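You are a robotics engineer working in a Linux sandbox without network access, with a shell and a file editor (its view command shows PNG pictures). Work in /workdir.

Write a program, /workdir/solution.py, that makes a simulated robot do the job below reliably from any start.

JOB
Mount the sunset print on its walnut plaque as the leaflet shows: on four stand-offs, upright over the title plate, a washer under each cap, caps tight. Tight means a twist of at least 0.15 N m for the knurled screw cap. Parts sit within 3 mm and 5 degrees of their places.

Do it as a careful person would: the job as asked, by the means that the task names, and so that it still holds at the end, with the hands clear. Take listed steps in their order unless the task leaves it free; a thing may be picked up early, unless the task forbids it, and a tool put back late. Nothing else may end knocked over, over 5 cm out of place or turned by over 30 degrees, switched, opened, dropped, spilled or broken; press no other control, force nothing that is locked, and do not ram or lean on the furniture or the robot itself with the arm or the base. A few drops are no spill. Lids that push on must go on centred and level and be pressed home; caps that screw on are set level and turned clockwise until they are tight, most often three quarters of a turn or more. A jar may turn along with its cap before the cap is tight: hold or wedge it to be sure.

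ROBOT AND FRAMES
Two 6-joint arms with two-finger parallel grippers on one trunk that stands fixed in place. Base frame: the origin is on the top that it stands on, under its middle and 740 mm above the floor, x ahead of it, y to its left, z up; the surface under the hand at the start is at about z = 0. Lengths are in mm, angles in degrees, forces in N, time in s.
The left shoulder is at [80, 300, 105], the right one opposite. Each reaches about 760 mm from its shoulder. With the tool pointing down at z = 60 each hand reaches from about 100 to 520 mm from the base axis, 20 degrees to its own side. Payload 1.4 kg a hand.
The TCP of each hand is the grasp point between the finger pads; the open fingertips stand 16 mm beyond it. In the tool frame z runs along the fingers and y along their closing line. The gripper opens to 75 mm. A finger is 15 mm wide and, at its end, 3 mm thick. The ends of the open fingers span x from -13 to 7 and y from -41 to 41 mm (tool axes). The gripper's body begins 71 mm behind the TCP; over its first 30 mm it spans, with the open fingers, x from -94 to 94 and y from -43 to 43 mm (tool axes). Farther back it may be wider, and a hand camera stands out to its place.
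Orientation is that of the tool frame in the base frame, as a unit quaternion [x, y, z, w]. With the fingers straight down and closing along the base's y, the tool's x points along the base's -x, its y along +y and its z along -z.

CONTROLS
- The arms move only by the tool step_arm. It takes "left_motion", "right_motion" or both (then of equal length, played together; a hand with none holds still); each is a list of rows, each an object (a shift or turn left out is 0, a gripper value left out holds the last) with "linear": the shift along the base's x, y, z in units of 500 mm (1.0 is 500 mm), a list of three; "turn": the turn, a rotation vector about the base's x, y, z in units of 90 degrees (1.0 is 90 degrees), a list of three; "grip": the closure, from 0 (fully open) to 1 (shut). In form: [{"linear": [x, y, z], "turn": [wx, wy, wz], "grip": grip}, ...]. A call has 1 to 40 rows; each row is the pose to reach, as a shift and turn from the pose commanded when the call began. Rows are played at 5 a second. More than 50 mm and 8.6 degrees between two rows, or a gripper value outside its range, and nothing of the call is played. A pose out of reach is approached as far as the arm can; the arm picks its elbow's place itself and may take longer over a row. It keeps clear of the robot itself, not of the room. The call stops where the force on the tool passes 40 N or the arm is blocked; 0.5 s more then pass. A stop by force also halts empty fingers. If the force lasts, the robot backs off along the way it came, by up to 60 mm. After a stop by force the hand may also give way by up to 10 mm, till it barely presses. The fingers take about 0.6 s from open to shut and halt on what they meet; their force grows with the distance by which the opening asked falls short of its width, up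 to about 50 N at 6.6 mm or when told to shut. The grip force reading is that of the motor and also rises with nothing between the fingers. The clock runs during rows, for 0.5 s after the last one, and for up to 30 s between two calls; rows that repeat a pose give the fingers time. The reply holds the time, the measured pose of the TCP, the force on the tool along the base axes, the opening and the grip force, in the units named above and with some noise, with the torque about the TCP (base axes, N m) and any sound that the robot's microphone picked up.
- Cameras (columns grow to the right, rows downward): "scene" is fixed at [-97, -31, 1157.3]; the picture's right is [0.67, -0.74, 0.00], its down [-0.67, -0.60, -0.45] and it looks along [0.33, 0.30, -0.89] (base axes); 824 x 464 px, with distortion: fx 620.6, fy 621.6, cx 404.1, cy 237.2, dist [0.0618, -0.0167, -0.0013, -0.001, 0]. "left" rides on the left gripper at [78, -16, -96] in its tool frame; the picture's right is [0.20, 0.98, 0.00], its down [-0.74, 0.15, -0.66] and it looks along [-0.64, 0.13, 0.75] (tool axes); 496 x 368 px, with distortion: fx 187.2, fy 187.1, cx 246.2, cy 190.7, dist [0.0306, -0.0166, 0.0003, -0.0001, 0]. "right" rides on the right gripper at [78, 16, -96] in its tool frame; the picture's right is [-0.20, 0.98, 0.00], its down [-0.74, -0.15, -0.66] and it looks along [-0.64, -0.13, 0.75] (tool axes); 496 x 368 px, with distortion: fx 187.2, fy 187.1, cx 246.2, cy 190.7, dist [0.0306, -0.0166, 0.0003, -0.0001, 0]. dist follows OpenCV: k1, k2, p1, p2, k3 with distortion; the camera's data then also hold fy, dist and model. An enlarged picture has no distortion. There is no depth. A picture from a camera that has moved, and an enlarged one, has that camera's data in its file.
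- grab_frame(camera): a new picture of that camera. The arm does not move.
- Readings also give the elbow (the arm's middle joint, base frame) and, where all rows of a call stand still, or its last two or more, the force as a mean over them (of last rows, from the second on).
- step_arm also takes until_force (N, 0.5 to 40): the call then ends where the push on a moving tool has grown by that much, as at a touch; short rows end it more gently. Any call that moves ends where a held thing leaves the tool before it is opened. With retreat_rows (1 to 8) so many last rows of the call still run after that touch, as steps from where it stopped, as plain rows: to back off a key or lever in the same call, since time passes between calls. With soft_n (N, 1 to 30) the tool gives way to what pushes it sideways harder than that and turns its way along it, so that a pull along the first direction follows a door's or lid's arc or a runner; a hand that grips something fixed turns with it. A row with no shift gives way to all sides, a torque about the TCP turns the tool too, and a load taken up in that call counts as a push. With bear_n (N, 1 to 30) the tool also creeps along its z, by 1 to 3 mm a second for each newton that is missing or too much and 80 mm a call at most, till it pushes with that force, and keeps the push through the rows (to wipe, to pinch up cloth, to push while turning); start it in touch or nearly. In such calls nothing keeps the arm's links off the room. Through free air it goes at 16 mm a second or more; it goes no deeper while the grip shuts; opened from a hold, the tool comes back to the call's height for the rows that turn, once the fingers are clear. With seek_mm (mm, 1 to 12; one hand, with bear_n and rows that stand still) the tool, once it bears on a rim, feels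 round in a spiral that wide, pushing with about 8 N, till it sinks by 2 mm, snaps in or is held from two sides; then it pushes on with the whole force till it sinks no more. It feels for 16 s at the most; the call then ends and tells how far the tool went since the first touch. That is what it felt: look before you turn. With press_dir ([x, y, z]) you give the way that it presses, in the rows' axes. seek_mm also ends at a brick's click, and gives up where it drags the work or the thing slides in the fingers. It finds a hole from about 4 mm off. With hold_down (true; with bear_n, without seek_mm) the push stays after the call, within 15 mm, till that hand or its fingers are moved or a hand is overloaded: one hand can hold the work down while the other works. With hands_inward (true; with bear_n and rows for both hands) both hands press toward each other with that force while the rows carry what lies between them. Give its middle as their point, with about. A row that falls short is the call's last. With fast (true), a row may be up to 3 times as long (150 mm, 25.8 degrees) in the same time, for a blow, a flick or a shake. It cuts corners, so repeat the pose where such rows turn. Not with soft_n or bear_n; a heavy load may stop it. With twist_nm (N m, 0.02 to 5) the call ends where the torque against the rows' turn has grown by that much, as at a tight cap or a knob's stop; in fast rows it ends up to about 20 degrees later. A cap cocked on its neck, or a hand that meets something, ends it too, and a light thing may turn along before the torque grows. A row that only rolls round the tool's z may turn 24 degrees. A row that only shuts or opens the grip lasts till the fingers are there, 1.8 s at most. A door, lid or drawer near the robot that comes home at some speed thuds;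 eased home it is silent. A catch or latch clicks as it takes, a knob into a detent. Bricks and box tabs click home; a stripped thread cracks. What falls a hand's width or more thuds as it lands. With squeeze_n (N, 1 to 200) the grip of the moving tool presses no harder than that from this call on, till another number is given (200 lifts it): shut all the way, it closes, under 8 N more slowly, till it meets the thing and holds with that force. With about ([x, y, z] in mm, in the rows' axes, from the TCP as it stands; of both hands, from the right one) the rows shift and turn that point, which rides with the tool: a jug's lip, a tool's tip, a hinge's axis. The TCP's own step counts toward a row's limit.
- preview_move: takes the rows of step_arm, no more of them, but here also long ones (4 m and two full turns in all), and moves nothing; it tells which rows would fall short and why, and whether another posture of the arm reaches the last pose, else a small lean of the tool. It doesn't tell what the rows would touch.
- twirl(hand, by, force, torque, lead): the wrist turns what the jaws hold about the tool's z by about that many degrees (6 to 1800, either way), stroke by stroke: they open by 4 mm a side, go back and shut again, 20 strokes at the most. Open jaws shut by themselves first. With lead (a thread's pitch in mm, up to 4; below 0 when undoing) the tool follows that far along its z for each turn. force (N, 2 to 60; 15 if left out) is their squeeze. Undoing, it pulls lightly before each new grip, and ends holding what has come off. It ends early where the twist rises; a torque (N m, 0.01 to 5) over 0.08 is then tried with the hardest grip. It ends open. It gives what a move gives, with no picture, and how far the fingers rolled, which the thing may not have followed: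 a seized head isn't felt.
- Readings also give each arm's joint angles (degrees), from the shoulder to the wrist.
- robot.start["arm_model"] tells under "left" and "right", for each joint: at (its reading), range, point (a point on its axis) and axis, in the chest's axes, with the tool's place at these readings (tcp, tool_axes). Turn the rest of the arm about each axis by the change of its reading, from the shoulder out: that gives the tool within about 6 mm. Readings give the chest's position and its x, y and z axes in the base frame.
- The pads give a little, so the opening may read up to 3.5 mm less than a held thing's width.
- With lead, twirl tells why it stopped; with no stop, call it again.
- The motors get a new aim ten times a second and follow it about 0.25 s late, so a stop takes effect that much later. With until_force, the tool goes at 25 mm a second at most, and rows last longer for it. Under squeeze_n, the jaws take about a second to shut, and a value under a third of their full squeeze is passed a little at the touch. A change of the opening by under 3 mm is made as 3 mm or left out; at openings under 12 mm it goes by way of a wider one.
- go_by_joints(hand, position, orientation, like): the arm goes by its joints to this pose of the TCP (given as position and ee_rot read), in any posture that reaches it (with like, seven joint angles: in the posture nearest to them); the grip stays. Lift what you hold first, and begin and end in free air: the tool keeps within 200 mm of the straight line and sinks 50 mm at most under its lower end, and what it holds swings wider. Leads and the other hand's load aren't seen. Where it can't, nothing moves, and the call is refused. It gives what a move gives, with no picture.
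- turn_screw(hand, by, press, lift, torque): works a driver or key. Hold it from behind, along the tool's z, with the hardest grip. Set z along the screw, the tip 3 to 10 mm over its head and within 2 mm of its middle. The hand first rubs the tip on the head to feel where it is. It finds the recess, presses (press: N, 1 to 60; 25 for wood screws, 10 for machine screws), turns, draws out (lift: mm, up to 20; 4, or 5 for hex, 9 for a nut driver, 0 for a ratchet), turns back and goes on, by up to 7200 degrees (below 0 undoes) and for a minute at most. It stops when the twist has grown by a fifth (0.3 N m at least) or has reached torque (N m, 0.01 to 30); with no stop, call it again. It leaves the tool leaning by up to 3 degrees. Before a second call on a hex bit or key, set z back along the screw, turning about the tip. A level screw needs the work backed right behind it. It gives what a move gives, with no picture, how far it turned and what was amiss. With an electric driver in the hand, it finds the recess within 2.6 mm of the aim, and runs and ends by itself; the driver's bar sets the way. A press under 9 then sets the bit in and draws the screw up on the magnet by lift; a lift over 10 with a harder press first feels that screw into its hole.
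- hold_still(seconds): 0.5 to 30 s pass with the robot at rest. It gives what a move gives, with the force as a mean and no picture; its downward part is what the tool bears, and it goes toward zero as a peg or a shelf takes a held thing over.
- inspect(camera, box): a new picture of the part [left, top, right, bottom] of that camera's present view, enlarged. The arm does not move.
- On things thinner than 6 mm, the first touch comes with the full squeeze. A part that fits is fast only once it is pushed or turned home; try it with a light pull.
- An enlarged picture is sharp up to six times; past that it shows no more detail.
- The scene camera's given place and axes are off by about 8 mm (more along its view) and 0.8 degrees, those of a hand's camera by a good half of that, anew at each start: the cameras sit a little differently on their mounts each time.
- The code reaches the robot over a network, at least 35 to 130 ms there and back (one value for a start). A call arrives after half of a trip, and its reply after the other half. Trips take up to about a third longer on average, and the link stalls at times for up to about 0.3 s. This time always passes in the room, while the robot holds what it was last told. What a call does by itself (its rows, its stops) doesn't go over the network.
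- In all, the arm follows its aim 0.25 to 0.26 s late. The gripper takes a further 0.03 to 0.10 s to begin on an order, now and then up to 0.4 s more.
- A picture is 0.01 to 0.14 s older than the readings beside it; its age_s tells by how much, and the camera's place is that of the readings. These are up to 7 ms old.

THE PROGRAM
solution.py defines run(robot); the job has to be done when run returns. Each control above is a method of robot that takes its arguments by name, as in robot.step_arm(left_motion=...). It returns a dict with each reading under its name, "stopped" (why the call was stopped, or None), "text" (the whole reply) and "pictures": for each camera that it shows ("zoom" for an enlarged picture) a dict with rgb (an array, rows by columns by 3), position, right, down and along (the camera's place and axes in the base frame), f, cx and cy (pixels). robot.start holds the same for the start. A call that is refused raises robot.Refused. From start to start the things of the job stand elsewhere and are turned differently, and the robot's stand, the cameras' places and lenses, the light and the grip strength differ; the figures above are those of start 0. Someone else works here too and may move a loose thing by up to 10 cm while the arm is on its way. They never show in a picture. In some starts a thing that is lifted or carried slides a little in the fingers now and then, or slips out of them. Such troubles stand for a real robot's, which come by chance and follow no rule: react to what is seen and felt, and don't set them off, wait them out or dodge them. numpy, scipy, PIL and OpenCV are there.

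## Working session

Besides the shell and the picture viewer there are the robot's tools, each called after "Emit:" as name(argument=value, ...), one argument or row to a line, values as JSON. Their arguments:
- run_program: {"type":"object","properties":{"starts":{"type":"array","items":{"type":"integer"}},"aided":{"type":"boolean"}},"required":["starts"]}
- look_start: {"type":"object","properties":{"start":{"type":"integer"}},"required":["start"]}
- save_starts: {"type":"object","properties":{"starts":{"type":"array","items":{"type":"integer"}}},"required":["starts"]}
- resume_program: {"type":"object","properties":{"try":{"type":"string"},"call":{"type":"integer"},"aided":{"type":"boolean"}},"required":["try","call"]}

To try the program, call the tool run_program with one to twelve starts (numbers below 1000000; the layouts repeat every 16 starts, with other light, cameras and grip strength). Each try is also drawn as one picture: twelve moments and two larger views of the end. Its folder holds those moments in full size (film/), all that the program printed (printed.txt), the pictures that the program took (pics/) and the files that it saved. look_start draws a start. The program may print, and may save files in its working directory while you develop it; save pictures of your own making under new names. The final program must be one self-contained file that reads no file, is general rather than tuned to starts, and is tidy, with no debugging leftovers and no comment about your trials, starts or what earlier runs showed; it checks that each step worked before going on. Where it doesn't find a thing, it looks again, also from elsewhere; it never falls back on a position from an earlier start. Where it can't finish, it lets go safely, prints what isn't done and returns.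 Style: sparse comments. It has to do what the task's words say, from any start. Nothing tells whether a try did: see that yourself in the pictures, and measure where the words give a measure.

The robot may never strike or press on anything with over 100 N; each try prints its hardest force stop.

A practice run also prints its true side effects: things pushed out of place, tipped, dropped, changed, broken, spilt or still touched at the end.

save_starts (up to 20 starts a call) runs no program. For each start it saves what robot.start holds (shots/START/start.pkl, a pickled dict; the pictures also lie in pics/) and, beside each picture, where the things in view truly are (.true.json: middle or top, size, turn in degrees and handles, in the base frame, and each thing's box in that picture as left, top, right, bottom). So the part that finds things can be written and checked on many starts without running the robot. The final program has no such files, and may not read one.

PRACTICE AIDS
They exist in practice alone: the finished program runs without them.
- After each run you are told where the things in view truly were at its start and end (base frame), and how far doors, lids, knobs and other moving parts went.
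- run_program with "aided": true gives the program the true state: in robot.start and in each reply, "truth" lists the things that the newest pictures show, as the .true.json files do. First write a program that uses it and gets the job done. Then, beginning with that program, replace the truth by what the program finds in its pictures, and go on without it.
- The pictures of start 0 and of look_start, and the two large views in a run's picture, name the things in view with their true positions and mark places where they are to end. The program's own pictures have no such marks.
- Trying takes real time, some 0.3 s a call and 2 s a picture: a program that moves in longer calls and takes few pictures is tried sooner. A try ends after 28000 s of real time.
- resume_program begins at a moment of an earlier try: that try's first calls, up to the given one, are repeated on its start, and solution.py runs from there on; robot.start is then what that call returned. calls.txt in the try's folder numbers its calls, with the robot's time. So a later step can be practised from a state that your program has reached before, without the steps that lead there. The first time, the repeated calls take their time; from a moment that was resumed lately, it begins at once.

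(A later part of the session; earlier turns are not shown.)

```bash
cd /workdir && cat src/kin.py src/belief.py src/find.py src/things.py; cat exp/base.py exp/full.py dev.py
```

```text
import contextlib
import copy
import functools
import itertools
import math
import numpy as np
import cv2
from scipy import ndimage
from scipy.spatial import ConvexHull
from scipy.spatial.transform import Rotation as Rot

UP = np.array([0., 0., 1.])


def vec(*a):
    return np.array(a, float)


def unit(v):
    return v / np.linalg.norm(v, axis=-1, keepdims=True)


def wrap(a):
    return (a + 180.) % 360. - 180.


def rotv(v):
    return Rot.from_rotvec(np.radians(v)).as_matrix()


def logr(R):
    return np.degrees(Rot.from_matrix(R).as_rotvec())


def rx(a):
    c, s = math.cos(math.radians(a)), math.sin(math.radians(a))
    return np.array([[1, 0, 0], [0, c, -s], [0, s, c]])


def ry(a):
    c, s = math.cos(math.radians(a)), math.sin(math.radians(a))
    return np.array([[c, 0, s], [0, 1, 0], [-s, 0, c]])


def rz(a):
    c, s = math.cos(math.radians(a)), math.sin(math.radians(a))
    return np.array([[c, -s, 0], [s, c, 0], [0, 0, 1]])


def pose(R=np.eye(3), p=(0, 0, 0)):
    T = np.eye(4)
    T[:3, :3], T[:3, 3] = R, p
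    return T


def inv(T):
    return pose(T[:3, :3].T, -T[:3, :3].T @ T[:3, 3])


def app(T, P):
    return np.asarray(P, float) @ T[:3, :3].T + T[:3, 3]


def shifted(T, d):
    return pose(T[:3, :3], T[:3, 3] + d)


def heading(v):
    return math.degrees(math.atan2(v[1], v[0]))


def down(yaw, lean=0.):
    """Fingers down, the camera looking toward yaw; lean swings the fingertips that way."""
    return rz(yaw) @ ry(180. - lean)


class Chain:
    """Kinematics of one arm. Angles: base, shoulder, elbow, wrist pitch, wrist yaw, roll."""
    SHOULDER, UPPER, FORE, DROP, WRIST = 20., 264., 245., 60., 74.
    HAND = vec(-44., 0., -166.3)

    def __init__(self, side, model, chest_z):
        self.sign = 1. if side == 'right' else -1.
        self.base = vec(*model['point'][0][:2], chest_z)
        lim = np.array([self.angles(r) for r in np.array(model['range']).T])
        self.lo, self.hi = lim.min(0), lim.max(0)

    def angles(self, j):
        return vec(self.sign * j[0], j[1], j[3], j[4], self.sign * (90. - j[5]), self.sign * j[6])

    def frames(self, q):
        R = rz(q[0])
        out = [pose(R, self.base)]
        for step, turn in (((self.SHOULDER, 0, 0), ry(q[1])), ((0, 0, self.UPPER), ry(q[2] - 90.)),
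                           ((self.FORE, 0, self.DROP), ry(q[3])), ((self.WRIST, 0, 0), rz(q[4])),
                           ((0, 0, 0), rx(q[5]))):
            out.append(out[-1] @ pose(turn, step))
        return out + [out[-1] @ pose(ry(90.)) @ pose(p=-self.HAND)]

    def fk(self, q):
        return self.frames(q)[-1]

    def ik(self, T):
        w = app(T, self.HAND) - self.base
        a1 = heading(w)
        M = rz(-a1) @ T[:3, :3] @ ry(-90.)
        a5 = math.degrees(math.asin(np.clip(M[1, 0], -1, 1)))
        pitch = math.degrees(math.atan2(-M[2, 0], M[0, 0]))
        a6 = math.degrees(math.atan2(-M[1, 2], M[1, 1]))
        r = math.hypot(w[0], w[1]) - self.SHOULDER - self.WRIST * math.cos(math.radians(pitch))
        h = w[2] + self.WRIST * math.sin(math.radians(pitch))
        d, fore = math.hypot(r, h), math.hypot(self.FORE, self.DROP)
        if not abs(self.UPPER - fore) + 1 < d < self.UPPER + fore - .01:
            return None
        a2 = math.degrees(math.atan2(r, h) - math.acos((self.UPPER ** 2 + d * d - fore ** 2) / (2 * self.UPPER * d)))
        bend = 180. - math.degrees(math.acos((self.UPPER ** 2 + fore ** 2 - d * d) / (2 * self.UPPER * fore)))
        a3 = bend + math.degrees(math.atan2(self.DROP, self.FORE))
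        return vec(a1, a2, a3, wrap(pitch - a2 - a3 + 90.), a5, a6)

    def room(self, q):
        """Degrees left to the nearest joint limit or to the stretched elbow."""
        if q is None:
            return -99.
        return min((q - self.lo).min(), (self.hi - q).min(), (q[2] - 22.) / 2)


class Belief:
    """Kalman filter over the arms' errors and the places of the large things."""

    def __init__(self):
        self.x, self.P = np.zeros(0), np.zeros((0, 0))

    def add(self, mean, sigma):
        n = len(self.x)
        self.x = np.r_[self.x, np.zeros(len(mean))]
        self.P = np.pad(self.P, (0, len(mean)))
        at = np.arange(n, len(self.x))
        self.reset(at, mean, sigma)
        return at

    def reset(self, at, mean, sigma):
        self.x[at] = mean
        self.P[at, :] = self.P[:, at] = 0
        self.P[at, at] = np.square(sigma)

    def loosen(self, at, sigma):
        self.P[at, at] += np.square(sigma)

    def fade(self, at, kept, sigma):
        """Lets errors of size sigma give way to new ones."""
        self.x[at] *= kept
        self.P[at, :] *= kept
        self.P[:, at] *= kept
        self.loosen(at, sigma * math.sqrt(1 - kept ** 2))

    def slope(self, f, at, x):
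        y = f(x)
        J = np.zeros((len(y), len(x)))
        for i in at:
            J[:, i] = (f(x + .01 * (np.arange(len(x)) == i)) - y) / .01
        return y, J

    def spread(self, f, at):
        J = self.slope(f, at, self.x)[1]
        return J @ self.P @ J.T

    def learn(self, f, at, noise, gate=np.inf):
        """Takes in that f(state) is zero within noise, unless that is too unlikely."""
        x = self.x
        for _ in range(3):
            y, J = self.slope(f, at, x)
            y += J @ (self.x - x)
            S = np.linalg.inv(J @ self.P @ J.T + noise)
            K = self.P @ J.T @ S
            x, last = self.x - K @ y, x
            if np.abs(x - last).max() < .5:
                break
        surprise = y @ S @ y
        if surprise < gate:
            A = np.eye(len(x)) - K @ J
            self.x, self.P = x, A @ self.P @ A.T + K @ noise @ K.T
        return surprise


class Map:
    """A grid over the table."""

    def __init__(self, step, x=(-40, 760), y=(-800, 1200)):
        self.step, self.origin = step, vec(x[0], y[0])
        self.xy = np.stack(np.meshgrid(np.arange(*x, step), np.arange(*y, step), indexing='ij'), -1)

    def seen(self, view, z):
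        """The picture laid on the level z, and how well each cell is seen."""
        P = np.dstack([self.xy, np.full(self.xy.shape[:2], z)])
        px, way = view.project(P), unit(view.T[:3, 3] - P)
        blur = max(.5, .35 * self.step * view.f[0] / 300)
        return sample(cv2.GaussianBlur(view.img, (0, 0), blur), px), view.clear(px) * soft(way[..., 2], .3, 1.) ** 2

    def evidence(self, views, z, tests):
        total, weight = np.zeros((len(tests),) + self.xy.shape[:2]), .02
        for view in views:
            c, w = self.seen(view, z)
            total += [(2 * test(c) - 1) * w for test in tests]
            weight = weight + w
        return dict(zip(tests, (total / weight).astype(np.float32)))

    def read(self, values, P):
        at = (P[..., :2] - self.origin) / self.step
        return ndimage.map_coordinates(values, np.moveaxis(at, -1, 0), order=1, mode='nearest')


def within(P, size, grow=0.):
    return (np.abs(P[..., :2]) < size[:2] + grow).all(-1)


def plaque_pattern(P, mounted):
    inner, title = within(P, PLAQUE, -6), within(P - (0, -74.7, 0), vec(40., 9.))
    sheet = within(P - SEAT, PRINT, 4) & mounted
    return {is_walnut: inner * ~title * ~sheet - 1. * (within(P, PLAQUE, 26) & ~within(P, PLAQUE, 8)),
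            is_sky: 4. * title + sheet * (P[..., 1] > 20), is_hills: 1. * sheet * (P[..., 1] < 0)}


def board_pattern(P):
    return {is_pine: within(P, BOARD, -6) - 1. * (within(P, BOARD, 26) & ~within(P, BOARD, 8))}


def print_pattern(P):
    inner, outer = within(P, PRINT, -5), within(P, PRINT, 24) & ~within(P, PRINT, 8)
    return {is_hills: inner * (P[..., 1] < -10) - .5 * outer, is_sky: inner * (P[..., 1] > 10) - .5 * outer,
            is_table: .4 * outer}


def overlay(values, kernel):
    return cv2.filter2D(values, -1, kernel.astype(np.float32), borderType=cv2.BORDER_CONSTANT)


def matches(views, pattern, z, yaws=None, count=3):
    """The likeliest places (x, y, yaw) of a pattern of colours, with their scores."""
    grid, patch = Map(8), Map(8, (-184, 185), (-184, 185))
    P = np.dstack([patch.xy, 0 * patch.xy[..., 0]])
    maps = grid.evidence(views, z, list(pattern(P)))
    yaws, scores = np.arange(-180, 180, 8) if yaws is None else yaws, []
    for yaw in yaws:
        kernels = pattern(P @ rz(yaw))
        scores.append(sum(1.6 * overlay(maps[t], k) - .6 * overlay(np.abs(maps[t]), np.abs(k)) for t, k in kernels.items())
                      / sum(np.abs(k).sum() for k in kernels.values()))
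    scores, out = np.array(scores), []
    for _ in range(count):
        k, i, j = np.unravel_index(scores.argmax(), scores.shape)
        out.append((vec(*grid.xy[i, j], yaws[k]), scores[k, i, j]))
        near = np.linalg.norm(grid.xy - grid.xy[i, j], axis=-1) < 70
        scores[(np.abs(wrap(yaws - yaws[k])) < 50)[:, None, None] & near] = -1
    return out


class Thing:
    """A large flat thing whose place the belief keeps."""

    def __init__(self, belief, model, pattern, z, top):
        self.belief, self.model, self.pattern, self.z, self.top = belief, model, pattern, z, top
        self.uses = self.at = belief.add(np.zeros(3), np.ones(3))
        self.known = False

    def pose(self, x=None):
        px, py, yaw = (self.belief.x if x is None else x)[self.at]
        return pose(rz(yaw), (px, py, self.z))

    def measure(self, view, close=None, start=None):
        """Fits the thing in this picture and in an enlarged one from the same place."""
        source, belief = view.source, self.belief
        source.place(view)
        eye, T0, at = view.T, self.pose(), np.union1d(source.at, self.uses)

        def appears(x):
            return eye @ inv(source.camera(view, x)) @ self.pose(x)

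        way = gap(T0, eye)[:3]
        swing = np.block([[np.eye(3), np.cross(np.eye(3), way).T * np.pi / 180], [np.zeros((3, 3)), np.eye(3)]])
        play = swing * source.shake(view) ** 2 @ swing.T + np.pad(np.outer(way, way), (0, 3)) * .0015 ** 2
        cov = belief.spread(lambda x: gap(appears(x), T0), at) + play
        wide = 2.5 * Fit(T0, cov).spread(vec(80., 60., 0.)) * view.f[0] / max(eye[2, 3] - self.top, .6 * np.linalg.norm(way))
        fit = track([view], self.model, T0, cov, [r for r in (32, 20, 12, 7) if r < 1.6 * wide] + [4, 2], start)
        if close is not None:
            close.T = view.T
            fit = track([view, close], self.model, T0, cov, (5, 3, 2), fit.T)
        fit.view, fit.appears, fit.play, fit.at = view, appears, play, at
        return fit

    def shown(self, view):
        """How many points of its edges this picture should show, those seen aslant counting less."""
        rim = app(self.pose(), np.concatenate([e.P for e in self.model(app(inv(self.pose()), view.T[:3, 3]), None)]))
        return (view.clear(view.project(rim)) * unit(view.T[:3, 3] - rim)[:, 2]).sum()

    def accept(self, fit, share=.55):
        """Learns from a fit, unless it is poor or too far from what is believed."""
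        if fit.hits() < 30 or fit.share() < share:
            return False
        blur = np.linalg.inv(fit.info + 1e-6 * np.eye(6))
        return self.belief.learn(lambda x: gap(fit.appears(x), fit.T) - blur @ fit.pull, fit.at, blur + fit.play, 40.) < 40.

    def watch(self, view, close=None):
        """Learns from this picture if it shows the thing. Gives the fit or None."""
        fit = self.measure(view, close)
        return fit if self.accept(fit) else None

    def find(self, views):
        """Searches these pictures for the thing. Once known, it is not expected to have turned far."""
        belief, best = self.belief, None
        saved, yaw = (belief.x.copy(), belief.P.copy()), belief.x[self.at[2]]
        for view in views:
            view.source.place(view)
        for place, score in matches(views, self.pattern, self.top, np.arange(-44, 45, 8) + yaw if self.known else None):
            if score < .25:
                break
            belief.reset(self.at, place, (15., 15., 8.))
            for view in sorted(views, key=self.shown, reverse=True)[:2]:
                fit = self.measure(view)
                fit.worth = fit.hits() * fit.share() ** 2 * score
                sure = fit.share() > .6 and fit.hits() > 50 and fit.spread(vec(80., 60., 0.)) < 4
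                if sure and (best is None or fit.worth > best[0].worth):
                    best = fit, place
        if best:
            belief.reset(self.at, best[1], (40., 40., 20.))
        if best is None or not self.accept(best[0]):
            belief.x, belief.P = saved
            return False
        self.known = True
        for view in views:
            if view is not best[0].view:
                self.watch(view)
        return True


def warmth(c):
    return (c[..., 0] - c[..., 1]) / (c[..., 0] + c[..., 1] + 8.)


def light(c):
    return np.log(c.mean(-1) + 10.)


def tint(c):
    """Redness, blueness and brightness of a colour, each against the table's."""
    r, g, b = np.moveaxis(np.log((c + 4.) / (TABLE + 4.).astype(np.float32)), -1, 0)
    return r - g, b - g, g


def is_table(c):
    red, blue, lit = tint(c)
    return soft(red, .12, .06) * soft(red, -.25, -.15) * soft(blue, .2, .12) * soft(blue, -.22, -.12) * soft(lit, .55, .4)


def is_walnut(c):
    red, blue, lit = tint(c)
    return soft(red, .24, .3) * soft(red, .62, .54) * soft(blue, -.19, -.11) * soft(blue, .25, .16) * soft(lit, .25, .05)


def is_pine(c):
    red, blue, lit = tint(c)
    return soft(red, .2, .3) * soft(red, .62, .54) * soft(blue, -.06, -.14) * soft(lit, -.35, -.15)


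def is_hills(c):
    red, blue, _ = tint(c)
    return soft(red, .25, .35) * soft(blue, .17, .28)


def is_sky(c):
    red, blue, lit = tint(c)
    return np.maximum(soft(red, .15, .25) * soft(blue, -.06, -.16) * soft(lit, -.1, .1), .7 * soft(lit, .45, .6))


def is_steel(c):
    red, blue, lit = tint(c)
    return soft(red, .05, .11) * soft(red, .4, .32) * soft(blue, -.13, -.06) * soft(blue, .45, .35) * soft(lit, -.55, -.3)


def is_black(c):
    red, blue, lit = tint(c)
    return soft(lit, -.2, -.45) * soft(red, .42, .34) * soft(blue, -.1, 0.) * soft(red, .06, .12)


def differ(a, b):
    return soft(np.linalg.norm(np.log((a + 10.) / (b + 10.)), axis=-1), .06, .25)


def walnut_edge(a, b):
    return soft(warmth(a) - warmth(b), .05, .15) * soft(warmth(b), .03, -.02) * soft(warmth(a), .03, .1)


def foot_edge(a, b):
    return soft(warmth(a) - warmth(b), .04, .12) * soft(warmth(b), .06, .01) * soft(warmth(a), .03, .1)


def title_edge(a, b):
    yellow = tint(b)[1] - tint(a)[1]
    return (soft(light(a) - light(b), .15, .45) * soft(warmth(b), .03, .1)
            * soft(np.maximum(yellow / 2, (light(a) - light(b)) / 4 - .05), .05, .2))


def stud_edge(a, b):
    return soft(warmth(b) - warmth(a), .02, .1) * soft(warmth(b), .05, .1) * soft(light(a) - light(b), -.3, .2)


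def proud_edge(a, b):
    return differ(a, b) * soft(np.linalg.norm(np.subtract(tint(a)[:2], np.reshape((.2, .12), (2, 1, 1))), axis=0), .35, .2)


def pine_edge(a, b):
    return soft(warmth(a) - warmth(b), .04, .12) * soft(warmth(b), .05, 0.) * soft(light(a) - light(b), -.2, .1)


def print_edge(a, b):
    inner = np.maximum(is_hills(a), is_sky(a))
    return inner * differ(a, b) * soft(inner - np.maximum(is_hills(b), is_sky(b)), .1, .5)


def bore_edge(a, b):
    return differ(a, b) * np.maximum(is_hills(b), is_sky(b))


def finger_edge(a, b):
    return soft(light(b) - light(a), .1, .35) * soft(a.max(-1), 105, 80) * soft(np.abs(tint(a)[0] - .2), .2, .12)


PLAQUE, BOARD, PRINT = vec(121.92, 91.44, 20.), vec(105., 85., 8.), vec(101.6, 63.5, 41.)
STUDS = corners(86.36, 48.26, 50.3, 8.7)
HOLES = corners(86.36, 48.26, 0.)
REST, SEAT, NUDGE = vec(60., 40., 40.), vec(0., 8.7, 40.), vec(.3, .3, .1)


def slab(eye, size, top_test, r=0.):
    out = []
    for (a, b), (c, d) in zip(sides(corners(*(size - r))), sides(corners(*size[:2], 0.))):
        facing = unit(np.cross(b - a, UP)) @ unit(eye - (a + b) / 2)
        if facing < 0:
            out.append(line(a, b, top_test, 4, 3, r=r))
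        elif facing > .15:
            out.append(line(c, d, foot_edge, 8, 6, sigma=.8))
    return out


def stud_edges(eye, top, low, test):
    foot, toward = vec(*top[:2], low), circle(16) @ unit((eye - top) * [1, 1, 0])
    out = [line(foot, top, test, 1.5, 2., r=2.9), line(top, foot, test, 1.5, 2., r=2.9),
           ring(top, 2.1, test, 16).only(toward < -.7)]
    return out + [ring(foot, 2.9, test, 16).only(toward > .3)] * int(low == PLAQUE[2])


def plaque_model(eye, view, stack, mounted):
    """stack: the height up to which each stud is hidden. The print has too much play on the studs to count."""
    out = slab(eye, PLAQUE, walnut_edge, 3.) + [line(a, b, title_edge, 3, 2) for a, b in sides(corners(40., 9., 20.3, -74.7))]
    if mounted:
        out = [e.only(~within(e.P + (eye - e.P) * (SEAT[2] - e.P[:, 2:]) / (eye[2] - e.P[:, 2:]) - SEAT, PRINT, 3)) for e in out]
    for top, z in zip(STUDS, stack):
        if z < 45:
            out += stud_edges(eye, top, z, proud_edge if mounted else stud_edge)
        for kind, middle in ((WASHER, 41.5), (CAP, 49.)):
            if z == middle + kind.height / 2:
                middle = vec(*top[:2], middle)
                out += [Edges(e.P + middle, e.D, e.test, e.r, .6) for e in kind.model(eye - middle, view) if e.test is not flank_edge]
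    return out


def board_model(eye, view):
    return slab(eye, BOARD, pine_edge)


def print_model(eye, view):
    rim = [line(a, b, print_edge, 4, 3) for a, b in sides(corners(*PRINT[:2], 0.))]
    return rim + [ring(c, 4., bore_edge, 12, sigma=.5) for c in HOLES
                  if view and view.f[0] * (eye - c)[2] > .9 * (eye - c) @ (eye - c)]


def finger_model(eye, view):
    """The outline of both fingers in the tool frame."""
    out, half = [], view.width / 2
    for s in (-1, 1):
        outer = [(7 - .06 * z, s * (half + t), z) for z, t in ((11, 2.65), (-15, 6.3), (-21, 8.6), (-40, 15.8))]
        runs = [(a, b, vec(0, s, 0), 1.5) for a, b in zip(outer, outer[1:])]
        runs.append(((4.6, s * (half + .9), 16), (4.6, s * (half + 1.7), 16), UP, .25))
        if half > 30:
            far = [(x, s * (half + .45), z) for x, z in ((-14.6, 8), (-26, -8), (-35.6, -24))]
            runs += [(a, b, vec(0, -s, 0), 1.5) for a, b in zip(far, far[1:])]
            runs.append(((-4, s * (half + .45), 16.4), (1, s * (half + .45), 16.4), vec(0, -s, 0), 1.))
        for a, b, outward, step in runs:
            if np.cross(np.subtract(b, a), eye - a) @ outward < 0:
                a, b = b, a
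            out.append(line(a, b, finger_edge, step, sigma=.4))
    return out


def hand_hulls(width):
    """Convex pieces of the gripper in the tool frame."""
    out = [np.r_[corners(49., 46., -64.), corners(49., 46., -100.)] - (45., 0, 0)]
    for s in (-1, 1):
        cuts = [[(x, s * (width / 2 + y), z) for x in span for y in (0, t)]
                for z, span, t in ((16.5, (-7, 6), 2.7), (-15, (-31, 8), 6.5), (-66, (-66, 13), 27))]
        out += [vec(*cuts[0], *cuts[1]), vec(*cuts[1], *cuts[2])]
    return out


import pickle,time,traceback,os,io,sys,glob
np.set_printoptions(precision=2,suppress=True,linewidth=170)
T0=time.time();LIMIT=45;CAPS=4
class Enough(Exception): pass
import builtins
DBG=[]
def print(*a,**k):
    if not DBG: DBG.append(open('dbg.txt','w'))
    builtins.print(*a,file=DBG[0],flush=True)
    if str(a[0]).startswith(('Not done','ENOUGH')): builtins.print(*a)
class Log:
    def __init__(s,robot):
        s.r=robot; s.log=[]; s.start=robot.start; s.Refused=robot.Refused; s.tag=None; s.truth={}; s.keep=[]
        s.log.append(dict(name='start',args={},out={k:v for k,v in robot.start.items() if k!='pictures'},tag=None)); s.first=0; s.imgs={}
    def __getattr__(s,n):
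        def f(**k):
            if time.time()-T0>LIMIT*60: raise Enough('real time is up')
            try: o=getattr(s.r,n)(**k)
            except s.Refused as e:
                s.log.append(dict(name=n,args=k,out=None,tag=str(e)));print('  ! refused',e);raise
            for t in o.get('truth') or []: s.truth[(t['name'],tuple(t['centre']))]=t
            s.log.append(dict(name=n,args=k,out={a:b for a,b in o.items() if a!='pictures'},tag=s.tag))
            if o['stopped'] or 'out of reach' in o['text']: print('  !',s.n(),n,o['stopped'],[l[:200] for l in o['text'].split('\n') if 'reach' in l])
            for l in o['text'].split('\n'):
                if 'sound' in l or 'heard' in l: print('  ~',s.n(),l[:150])
            return o
        return f
    def n(s): return s.first+len(s.log)-1
    def stash(s,tag,v,keep=False,**k):
        if not keep: v.source.place(v)
        d={a:b for a,b in v.__dict__.items() if a not in('source','img','rgb','open')}
        d['jpg']=cv2.imencode('.png',v.rgb)[1];d['mask']=cv2.imencode('.png',v.open.astype(np.uint8))[1]
        s.keep.append(dict(tag=tag,view=d,lens=v.source.lens() if hasattr(v.source,'lens') else None,call=s.n(),**k))
    def save(s):
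        pickle.dump(s.log,open('log.pkl','wb'));pickle.dump((s.keep,list(s.truth.values())),open('keep.pkl','wb'))
    def names(s): return {id(v):k for k,v in globals().items() if isinstance(v,(type,Kind,type(run))) and getattr(v,'__module__',None)==run.__module__ or k in('PRINT','UP')}
    def checkpoint(s,tag,state):
        names=s.names()
        class P(pickle.Pickler):
            def persistent_id(_,o):
                if o is s: return 'robot'
                if isinstance(o,np.ndarray) and o.dtype==np.uint8 and o.ndim==3:
                    if id(o) not in s.imgs:
                        s.imgs[id(o)]=(o,f'ck_img{len(s.imgs)}.png');cv2.imwrite(s.imgs[id(o)][1],o)
                    return s.imgs[id(o)][1]
                return names.get(id(o))
        S=state[0] if isinstance(state,tuple) else state
        with open(f'ck_{s.n()}_{tag}.pkl','wb') as f: P(f).dump(state)
        if tag!=s.tag: print(f'== {tag} call {s.n()} cpu {time.process_time():.0f} real {(time.time()-T0)/60:.1f}')
        s.tag=tag
        if tag=='Caps' and state[1][0][1].placed is None and 4-len(state[1][0][1].studs)>=CAPS: raise Enough('caps')
    def restore(s,path):
        class U(pickle.Unpickler):
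            def persistent_load(_,k): return s if k=='robot' else cv2.imread(os.path.dirname(path)+'/'+k) if k.endswith('.png') else globals()[k]
        s.first=int(os.path.basename(path).split('_')[1])
        return U(open(path,'rb')).load()
def _get(v):
    d=dict(v.__dict__);del d['img'];d['open']=np.packbits(v.open>0);return d
def _set(v,d):
    v.__dict__.update(d)
    if 'img' not in d: v.img=(v.rgb*v.gain).astype(np.float32);v.open=np.unpackbits(v.open)[:v.h*v.w].reshape(v.h,v.w).astype(np.float32)
def _copy(v):
    c=View.__new__(View);c.__dict__.update(v.__dict__);return c
View.__getstate__,View.__setstate__,View.__copy__=_get,_set,_copy
real_run=globals().get('run')
def run(robot):
    r=Log(robot)
    try: main(r)
    except Enough as e: print('ENOUGH',e,r.n(),f'{(time.time()-T0)/60:.0f} min')
    except Exception: print(traceback.format_exc());raise
    finally: print('END',r.n(),f'{(time.time()-T0)/60:.1f} min cpu {time.process_time():.0f}');r.save()
def show(tag,o): print('>>',tag,'|',' / '.join(l for l in o['text'].split('\n') if not l.startswith(('right_','chest','left_elbow','left_joint','left_ee','left_pos')))[:500])
UNTIL=0;LIMIT=55
def main(r): real_run(r)
import json,pickle,glob,os,sys,time
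for f in 'kin cam edge things belief arm find parts room scene hands sheet caps'.split()+os.environ.get('MORE','').split():
    exec(compile(open(f'/workdir/src/{f}.py').read(),f'/workdir/src/{f}.py','exec'))
from tile import tile
np.set_printoptions(precision=2,suppress=True,linewidth=170)
def loadpic(path):
    d=json.load(open(path[:-4]+'.json'));d['rgb']=cv2.imread(path)[:,:,::-1].copy();return d
def load(path): return View(loadpic(path))
def draw(v,T,model,z=2,im=None,col=(255,255,0)):
    if im is None: im=cv2.resize((v.rgb[:,:,::-1]*(.6+.4*v.open[...,None])).astype(np.uint8),None,fx=z,fy=z,interpolation=cv2.INTER_CUBIC)
    eye=app(inv(T),v.T[:3,3])
    for e in model(eye,v):
        if not len(e.P):continue
        P,_=e.seen_from(eye);px=v.pix(app(inv(v.T)@T,P))
        for p in px[v.clear(px)]: cv2.circle(im,tuple(np.round(((p+.5)*z-.5)*16).astype(int).tolist()),14,col,-1,cv2.LINE_AA,4)
    return im
class Fake: pass
def survey_data(d):
    """arms and views of a logged survey run"""
    L=pickle.load(open(d+'/log.pkl','rb'));r=Fake();r.start=dict(L[0]['out']);r.start['pictures']={c:loadpic(f'{d}/pics/000_{c}.png') for c in ('left','right')}
    B=Belief();arms={s:Arm(r,s,B) for s in ('left','right')};views={s:[arms[s].make_view(r.start['pictures'][s])] for s in arms}
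    files={s:sorted(glob.glob(f'{d}/pics/*_{s}.png'))[1:] for s in arms};cmd={s:a.chain.fk(a.q) for s,a in arms.items()};truth={}
    for e in L:
        for t in e['out'].get('truth') or []: truth[(t['name'],tuple(t['centre']))]=t
        if e['name']=='step_arm':
            for s,a in arms.items():
                if s+'_motion' in e['args']:
                    w=e['args'][s+'_motion'][-1];cmd[s]=moved(cmd[s],np.r_[vec(*w['linear'])*500,vec(*w['turn'])*90]);a.aim=a.chain.ik(cmd[s]);a.note(e['out'])
        if e['name']=='grab_frame':
            s=e['args']['camera'];p=loadpic(files[s].pop(0));a=arms[s];a.q=a.chain.ik(View(p).T@inv(a.mount));views[s].append(a.make_view(p))
    return r,B,arms,views,list(truth.values())
def unstash(k):
    v=View.__new__(View);v.__dict__.update(k['view']);v.rgb=cv2.imdecode(v.jpg,1);v.open=cv2.imdecode(v.mask,0).astype(np.float32);v.img=(v.rgb*v.gain).astype(np.float32);return v
def _set(v,d):
    v.__dict__.update(d)
    if 'img' not in d: v.img=(v.rgb*v.gain).astype(np.float32);v.open=np.unpackbits(v.open)[:v.h*v.w].reshape(v.h,v.w).astype(np.float32)
def _copy(v):
    c=View.__new__(View);c.__dict__.update(v.__dict__);return c
View.__setstate__,View.__copy__=_set,_copy
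def ck(run,tag='Mounting',n=0):
    fs=sorted(glob.glob(f'/workdir/runs/{run}/ck_*_{tag}.pkl'),key=lambda f:int(f.split('ck_')[1].split('_')[0])) if isinstance(tag,str) else glob.glob(f'/workdir/runs/{run}/ck_{tag}_*.pkl')
    path=fs[n]
    class U(pickle.Unpickler):
        def persistent_load(_,k): return Fake() if k=='robot' else cv2.imread(os.path.dirname(path)+'/'+k) if k.endswith('.png') else globals().get(k,Fake)
    return U(open(path,'rb')).load()
RUNS={0:'023_start16',2:'022_start2',3:'023_start19',4:'023_start20',5:'023_start21',6:'022_start6',7:'023_start23',8:'022_start8',9:'023_start25',11:'023_start27',12:'023_start28',14:'023_start30',15:'023_start31'}
def layout(s):
    if s in RUNS: return ck(RUNS[s])[0]
    S=ck({1:'023_start17',10:'023_start26',13:'022_start13'}[s],'Hardware',-1)[0];S.stack=[39.]*4;S.parts=[p for p in S.parts if p.kind is not BARREL];return S
```

```bash
cd /workdir && for s in 34 35 37 39 42 45; do echo "#### $s"; grep -E "^==|END|SETBACK|ENOUGH|Not done" runs/024_start$s/dbg.txt | cut -c1-160; done
```

```text
#### 34
== Survey call 0 cpu 1 real 0.0
== Hardware call 23 cpu 7 real 0.9
== Mounting call 170 cpu 15 real 5.8
== Hardware call 251 cpu 28 real 8.8
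== Caps call 417 cpu 38 real 16.1
SETBACK a pose is out of reach ['step', 'release', 'release', 'let_go', 'follow']
END 915 46.4 min cpu 52
#### 35
== Survey call 0 cpu 1 real 0.0
== Hardware call 34 cpu 9 real 1.1
== Mounting call 140 cpu 16 real 4.5
== Hardware call 239 cpu 29 real 9.5
SETBACK a part cannot be grasped ['step', 'pick']
== Caps call 386 cpu 41 real 15.2
SETBACK the cap has turned in the fingers ['step', 'seat']
SETBACK the fingers missed the cap ['step', 'check', 'stroke']
SETBACK the fingers missed the cap ['step', 'check', 'stroke']
END 893 46.8 min cpu 66
#### 37
== Survey call 0 cpu 1 real 0.0
== Hardware call 23 cpu 8 real 0.9
SETBACK the barrel is not where it was ['step', 'pick', 'examine']
== Mounting call 152 cpu 18 real 5.0
== Hardware call 178 cpu 23 real 6.3
SETBACK a part cannot be grasped ['step', 'pick']
== Caps call 340 cpu 36 real 12.9
SETBACK the fingers missed the cap ['step', 'check', 'stroke']
END 750 39.5 min cpu 50
#### 39
== Survey call 0 cpu 1 real 0.0
== Hardware call 23 cpu 8 real 1.0
== Mounting call 158 cpu 16 real 5.6
== Hardware call 252 cpu 35 real 11.1
== Caps call 394 cpu 44 real 17.5
END 907 48.6 min cpu 63
#### 42
== Survey call 0 cpu 1 real 0.0
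== Hardware call 55 cpu 8 real 1.3
== Mounting call 266 cpu 28 real 7.6
== Hardware call 301 cpu 33 real 8.8
== Caps call 400 cpu 41 real 13.3
SETBACK the fingers missed the cap ['step', 'check', 'stroke']
SETBACK the fingers missed the cap ['step', 'check', 'stroke']
SETBACK the fingers missed the cap ['step', 'check', 'stroke']
END 910 44.0 min cpu 56
#### 45
== Survey call 0 cpu 1 real 0.0
== Hardware call 23 cpu 8 real 0.9
== Mounting call 143 cpu 16 real 4.7
== Hardware call 205 cpu 26 real 7.1
SETBACK the plaque is not where it was ['step', 'seat', 'thread', 'sight', 'sight']
== Caps call 389 cpu 37 real 14.7
SETBACK a pose is out of reach ['step', 'check', 'stroke', 'grip', 'play']
SETBACK a pose is out of reach ['step', 'check', 'slide']
SETBACK a pose is out of reach ['step', 'check', 'slide']
SETBACK a pose is out of reach ['step', 'check', 'slide']
SETBACK a pose is out of reach ['step', 'check', 'slide']
SETBACK a pose is out of reach ['step', 'check', 'slide']
SETBACK a pose is out of reach ['step', 'check', 'slide']
SETBACK a pose is out of reach ['step', 'check', 'slide']
SETBACK a pose is out of reach ['step', 'check', 'slide']
SETBACK a pose is out of reach ['step', 'check', 'slide']
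SETBACK a pose is out of reach ['step', 'check', 'slide']
Not done: the caps (a pose is out of reach).
END 998 49.3 min cpu 57
```

```bash
cd /workdir && for s in 34 35 37 39 42 45; do echo "#### $s"; grep -E "^push|pushed|holes|lay tilt|print plan|onward" runs/024_start$s/dbg.txt | cut -c1-200; done
```

```text
#### 34
print plan ('r', 2, 0, -30, 1) 6.5
  onward 2.5 3.3 2.5 None
  lay tilt 14.0 [ 0.1  -0.92  0.    0.    0.   -0.04]
  holes (np.float64(0.99), 113) [[-3.5, 4.5, 1.3], [-3.5, 2.4, 1.2], [-2.3, 2.4, 0.9], [-2.3, 4.5, 1.0]]
push (3, -0.84) left -1 0.0 [5.4 3. ]
  holes (np.float64(0.98), 87) [[-6.2, 5.2, 0.5], [-6.2, 2.9, 0.2], [-4.9, 2.9, -0.7], [-4.9, 5.2, -0.3]]
  holes None [[-7.1, 5.5, 2.0], [-7.1, 3.2, 1.0], [-5.8, 3.2, 1.1], [-5.8, 5.5, 2.1]]
  holes None [[-3.3, -1.4, 1.2], [-3.3, 3.2, 1.8], [-5.9, 3.1, 2.3], [-5.8, -1.4, 1.6]]
  pushed 7.6 at 39.9 short 0.4 [ 0.23  1.01  0.86 -0.5  -0.28  0.44]
  holes None [[-2.2, -3.3, 0.9], [-2.3, 2.6, 1.3], [-5.6, 2.6, 1.3], [-5.5, -3.4, 0.9]]
  pushed 0.9 at 41.7 short -0.6 [ 0.21  0.85  0.78 -0.41 -0.29  0.45]
push (0, 0.84) left -1 0.0 [4.7 2.5]
  holes None [[-2.2, -3.4, 0.3], [-2.3, 2.2, 0.3], [-5.5, 2.2, 0.5], [-5.4, -3.5, 0.5]]
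  holes None [[-2.1, -3.6, 1.0], [-2.2, 2.1, 0.9], [-5.4, 2.1, 0.4], [-5.3, -3.7, 0.5]]
  holes None [[-1.1, -3.0, 3.1], [-1.4, -1.7, -7.4], [-2.2, -1.7, -8.8], [-1.9, -3.0, 1.7]]
  pushed 4.3 at 31.9 short -0.7 [ 0.22  0.76  0.89 -0.53 -0.29 -0.69]
  holes None [[-1.2, -2.6, 3.5], [-1.6, -1.3, -7.6], [-2.4, -1.3, -9.0], [-2.1, -2.6, 2.1]]
  pushed 1.2 at 34.3 short -1.1 [ 0.11  0.78  0.81 -0.55 -0.6  -0.59]
  holes None [[-1.5, -2.5, 2.8], [-1.9, -1.3, -8.1], [-2.6, -1.3, -9.0], [-2.3, -2.5, 1.9]]
  pushed 1.5 at 37.3 short -0.8 [-0.03  0.75  0.61 -0.42 -0.66 -0.68]
push (1, 0.84) left 1 0.0 [3.1 1.5]
  holes (np.float64(0.97), 31) [[-2.7, -2.5, 2.6], [-3.0, -2.6, -7.6], [-3.0, -2.6, -8.1], [-2.7, -2.5, 2.1]]
  holes (np.float64(0.94), 46) [[-3.2, -2.5, 2.2], [-3.5, -2.3, -7.9], [-3.7, -2.3, -8.1], [-3.4, -2.5, 2.0]]
  holes (np.float64(0.94), 45) [[-4.5, -0.6, -8.8], [-4.5, -2.1, -7.9], [-3.6, -2.1, -8.3], [-3.6, -0.6, -9.2]]
  pushed 3.9 at 31.8 short 2.0 [ 0.33  0.67  0.57 -0.5  -0.73  0.53]
  holes (np.float64(0.88), 46) [[-4.3, -0.5, -9.6], [-4.3, -1.6, -9.2], [-3.7, -1.6, -9.0], [-3.7, -0.5, -9.4]]
  pushed 2.4 at 36.6 short 2.0 [ 0.26  0.67  0.48 -0.49 -0.61  0.43]
  holes (np.float64(0.91), 31) [[-4.5, -0.8, -9.3], [-4.5, -1.8, -8.7], [-4.0, -1.8, -8.6], [-3.9, -0.8, -9.2]]
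  pushed 2.3 at 37.3 short 2.0 [ 0.11  0.65  0.45 -0.49 -0.44  0.43]
push (0, -0.84) left -1 0.0 [4.7 3.9]
  holes (np.float64(1.0), 112) [[-0.5, -1.1, -10.2], [-0.5, -1.4, -10.3], [-0.3, -1.4, -10.7], [-0.3, -1.1, -10.6]]
#### 35
print plan ('l', 2, 0, 0, 1) 9.8
  onward inf 7.7 7.7 (('r', 3, 0, -15, 1), array([400.,   0., 210.]), 128)
  onward inf 6.1 6.1 (('l', 1, 0, 15, -1), array([340.,   0., 210.]), -180)
  onward 3.1 6.5 3.1 None
  lay tilt 18.0 [0. 0. 0. 0. 0. 0.]
  holes (np.float64(0.78), 53) [[4.1, -19.9, 2.1], [3.8, -9.8, 1.6], [-1.9, -9.9, 1.4], [-1.6, -20.1, 1.9]]
print plan ('l', 1, -28, 0, -1) 5.3
  onward 2.6 6.5 2.6 None
  lay tilt 18.0 [ 0.51 -0.53  0.    0.    0.   -0.15]
  holes (np.float64(1.0), 75) [[0.3, 0.8, -9.9], [-0.1, 2.4, 0.9], [-0.9, 2.3, 0.7], [-0.6, 0.8, -10.1]]
push (3, 0.56) left 1 0.0 [1.9 1.1]
  holes None [[0.3, 0.7, -7.4], [0.0, 2.5, 2.6], [-1.0, 2.5, 2.7], [-0.7, 0.7, -7.2]]
  holes None [[0.3, 0.9, -7.4], [-0.0, 2.8, 2.8], [-1.1, 2.8, 3.1], [-0.8, 0.9, -7.0]]
  holes None [[1.8, -0.6, -6.0], [1.8, 0.3, -5.7], [1.3, 0.3, -6.5], [1.3, -0.6, -6.8]]
  pushed 2.2 at 25.3 short 0.1 [ 0.42  1.35  0.47 -0.66 -0.84 -0.57]
  holes None [[2.0, -0.6, -0.1], [2.0, 0.3, -0.2], [1.5, 0.3, -1.4], [1.5, -0.6, -1.2]]
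  pushed 1.3 at 28.0 short 1.3 [ 0.41  1.32  0.43 -0.64 -0.84 -0.57]
  holes None [[1.9, -0.5, 0.4], [1.9, 0.2, 0.0], [1.5, 0.2, -0.9], [1.5, -0.5, -0.5]]
  pushed 1.0 at 30.1 short 2.0 [ 0.39  1.29  0.41 -0.64 -0.85 -0.57]
push (2, 0.28) left 1 0.0 [2.  1.5]
  holes (np.float64(0.85), 91) [[1.6, -1.5, -9.2], [1.6, -1.7, -8.9], [1.6, -1.7, -8.5], [1.6, -1.5, -8.8]]
#### 37
print plan ('l', 1, -28, -30, -1) 5.7
  onward 2.5 5.9 2.5 None
  lay tilt 14.0 [-0.17 -0.78  0.    0.    0.   -0.05]
  holes (np.float64(1.0), 102) [[1.6, -1.3, -9.7], [1.6, 0.2, -10.7], [0.8, 0.1, -9.9], [0.8, -1.3, -8.9]]
#### 39
print plan ('l', 2, -20, -30, -1) 6.0
  onward inf 1.7 1.7 (('r', 3, -28, 0, 1), array([400., -60., 210.]), 135)
  onward 0.1 3.2 0.1 None
  lay tilt 3.0 [-0.43  0.12  0.    0.    0.    0.2 ]
  holes (np.float64(0.9), 44) [[-3.8, 0.0, 3.5], [-3.8, -0.1, 4.6], [-3.8, -0.1, 4.7], [-3.8, 0.0, 3.6]]
push (0, -0.84) left -1 0.0 [5.5 4.1]
  holes (np.float64(0.98), 104) [[-6.0, -3.4, -1.2], [-6.0, -3.7, -0.3], [-5.8, -3.7, 0.6], [-5.8, -3.4, -0.4]]
  holes (np.float64(0.98), 105) [[-5.8, -5.0, -0.0], [-7.0, -3.2, 20.5], [-8.0, -3.2, 20.3], [-6.7, -5.0, -0.3]]
  holes (np.float64(0.98), 102) [[-9.0, -7.2, 2.7], [-9.8, 0.8, 16.3], [-14.1, 0.7, 14.8], [-13.4, -7.3, 1.1]]
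  pushed 7.7 at 35.1 short 2.0 [ 0.71  1.66  1.25 -2.2   0.44  0.62]
  holes (np.float64(1.0), 94) [[-9.6, -6.6, -0.5], [-10.1, 3.7, 5.8], [-15.8, 3.5, 6.5], [-15.4, -6.7, 0.2]]
  pushed 11.3 at 43.1 short 2.0 [ 0.67  1.66  1.45 -2.71  0.22  0.52]
  holes (np.float64(1.0), 94) [[-9.8, -7.5, -0.0], [-10.2, 3.8, 2.0], [-16.5, 3.6, 2.6], [-16.1, -7.7, 0.7]]
  pushed 11.6 at 41.1 short 2.0 [ 0.6   1.72  1.48 -2.85  0.14  0.51]
push (0, 0.56) left 1 -12.0 [13.6  8.3]
  holes None [[-9.9, -7.7, 0.9], [-10.3, 3.9, 1.0], [-16.8, 3.6, 0.3], [-16.4, -7.9, 0.2]]
print plan ('r', 3, -28, 0, 1) 0.3
  onward 0.1 3.2 0.1 None
  lay tilt 3.0 [-0.55  0.35  0.    0.    0.    0.15]
  holes (np.float64(1.0), 48) [[3.3, 4.6, -8.0], [3.3, 4.9, -6.3], [3.2, 4.9, -6.2], [3.2, 4.6, -7.9]]
push (3, 0.56) right 1 12.0 [5.6 3.1]
  holes (np.float64(0.99), 116) [[2.4, 2.1, -9.0], [2.4, 1.5, -9.3], [2.7, 1.5, -9.0], [2.7, 2.1, -8.8]]
#### 42
print plan ('l', 1, 55, 0, 1) 3.4
  onward 2.2 3.0 2.2 None
  lay tilt 14.0 [-0.03 -0.88  0.    0.    0.   -0.03]
  holes (np.float64(1.0), 117) [[-0.3, 1.4, -9.8], [-0.3, 1.0, -10.5], [-0.2, 1.0, -11.0], [-0.2, 1.4, -10.3]]
#### 45
print plan ('r', 2, 0, -15, 1) 4.8
  onward 2.5 3.2 2.5 None
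  lay tilt 18.0 [3.05 4.76 0.   0.   0.   0.15]
  holes (np.float64(1.0), 134) [[-2.4, 3.7, 1.5], [-2.4, 1.9, 2.1], [-1.4, 1.9, 2.0], [-1.4, 3.7, 1.4]]
push (3, -0.84) left -1 0.0 [4.5 2.7]
  holes (np.float64(0.91), 68) [[-3.7, 4.7, 0.7], [-3.7, 2.7, 0.8], [-2.5, 2.7, -0.0], [-2.5, 4.7, -0.1]]
  holes None [[-4.1, 4.8, 1.2], [-4.2, 3.1, 1.0], [-3.2, 3.1, 0.8], [-3.2, 4.8, 1.0]]
  holes (np.float64(0.84), 31) [[-1.2, 0.8, -9.9], [-1.6, 2.4, 1.0], [-2.5, 2.4, 1.0], [-2.1, 0.8, -9.8]]
  pushed 6.0 at 33.8 short 2.0 [ 0.37  0.99  0.32 -0.36  0.31  0.76]
  holes (np.float64(0.87), 47) [[-1.3, 0.6, -9.6], [-1.6, 1.9, 1.2], [-2.3, 1.9, 0.7], [-1.9, 0.6, -10.0]]
  pushed 1.8 at 37.2 short 2.0 [ 0.36  0.95  0.32 -0.43  0.31  0.76]
  holes (np.float64(0.83), 43) [[-1.4, 0.7, -9.5], [-1.7, 2.1, 1.3], [-2.4, 2.1, 0.9], [-2.1, 0.7, -9.9]]
  pushed 1.5 at 36.4 short 2.0 [ 0.33  0.9   0.33 -0.45  0.29  0.76]
push (0, 0.84) left -1 0.0 [2.5 1.6]
  holes None [[-0.8, 0.5, -9.3], [-1.2, 2.4, 1.6], [-2.2, 2.4, 1.8], [-1.9, 0.5, -9.2]]
  holes None [[-0.8, 0.6, -9.0], [-1.1, 2.1, 1.6], [-1.9, 2.1, 1.0], [-1.6, 0.6, -9.6]]
  holes None [[-1.0, 0.1, -5.8], [-1.0, -1.6, -6.2], [-0.0, -1.7, -9.3], [-0.0, -0.0, -8.9]]
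  pushed 1.9 at 28.7 short -1.4 [-0.37  0.74  0.73 -0.63 -0.05 -0.5 ]
push (1, -0.84) right -1 0.0 [1.2 0.4]
  holes (np.float64(0.92), 57) [[2.5, -1.9, -6.1], [2.5, -1.3, -7.8], [2.2, -1.3, -9.3], [2.2, -1.9, -7.6]]
```

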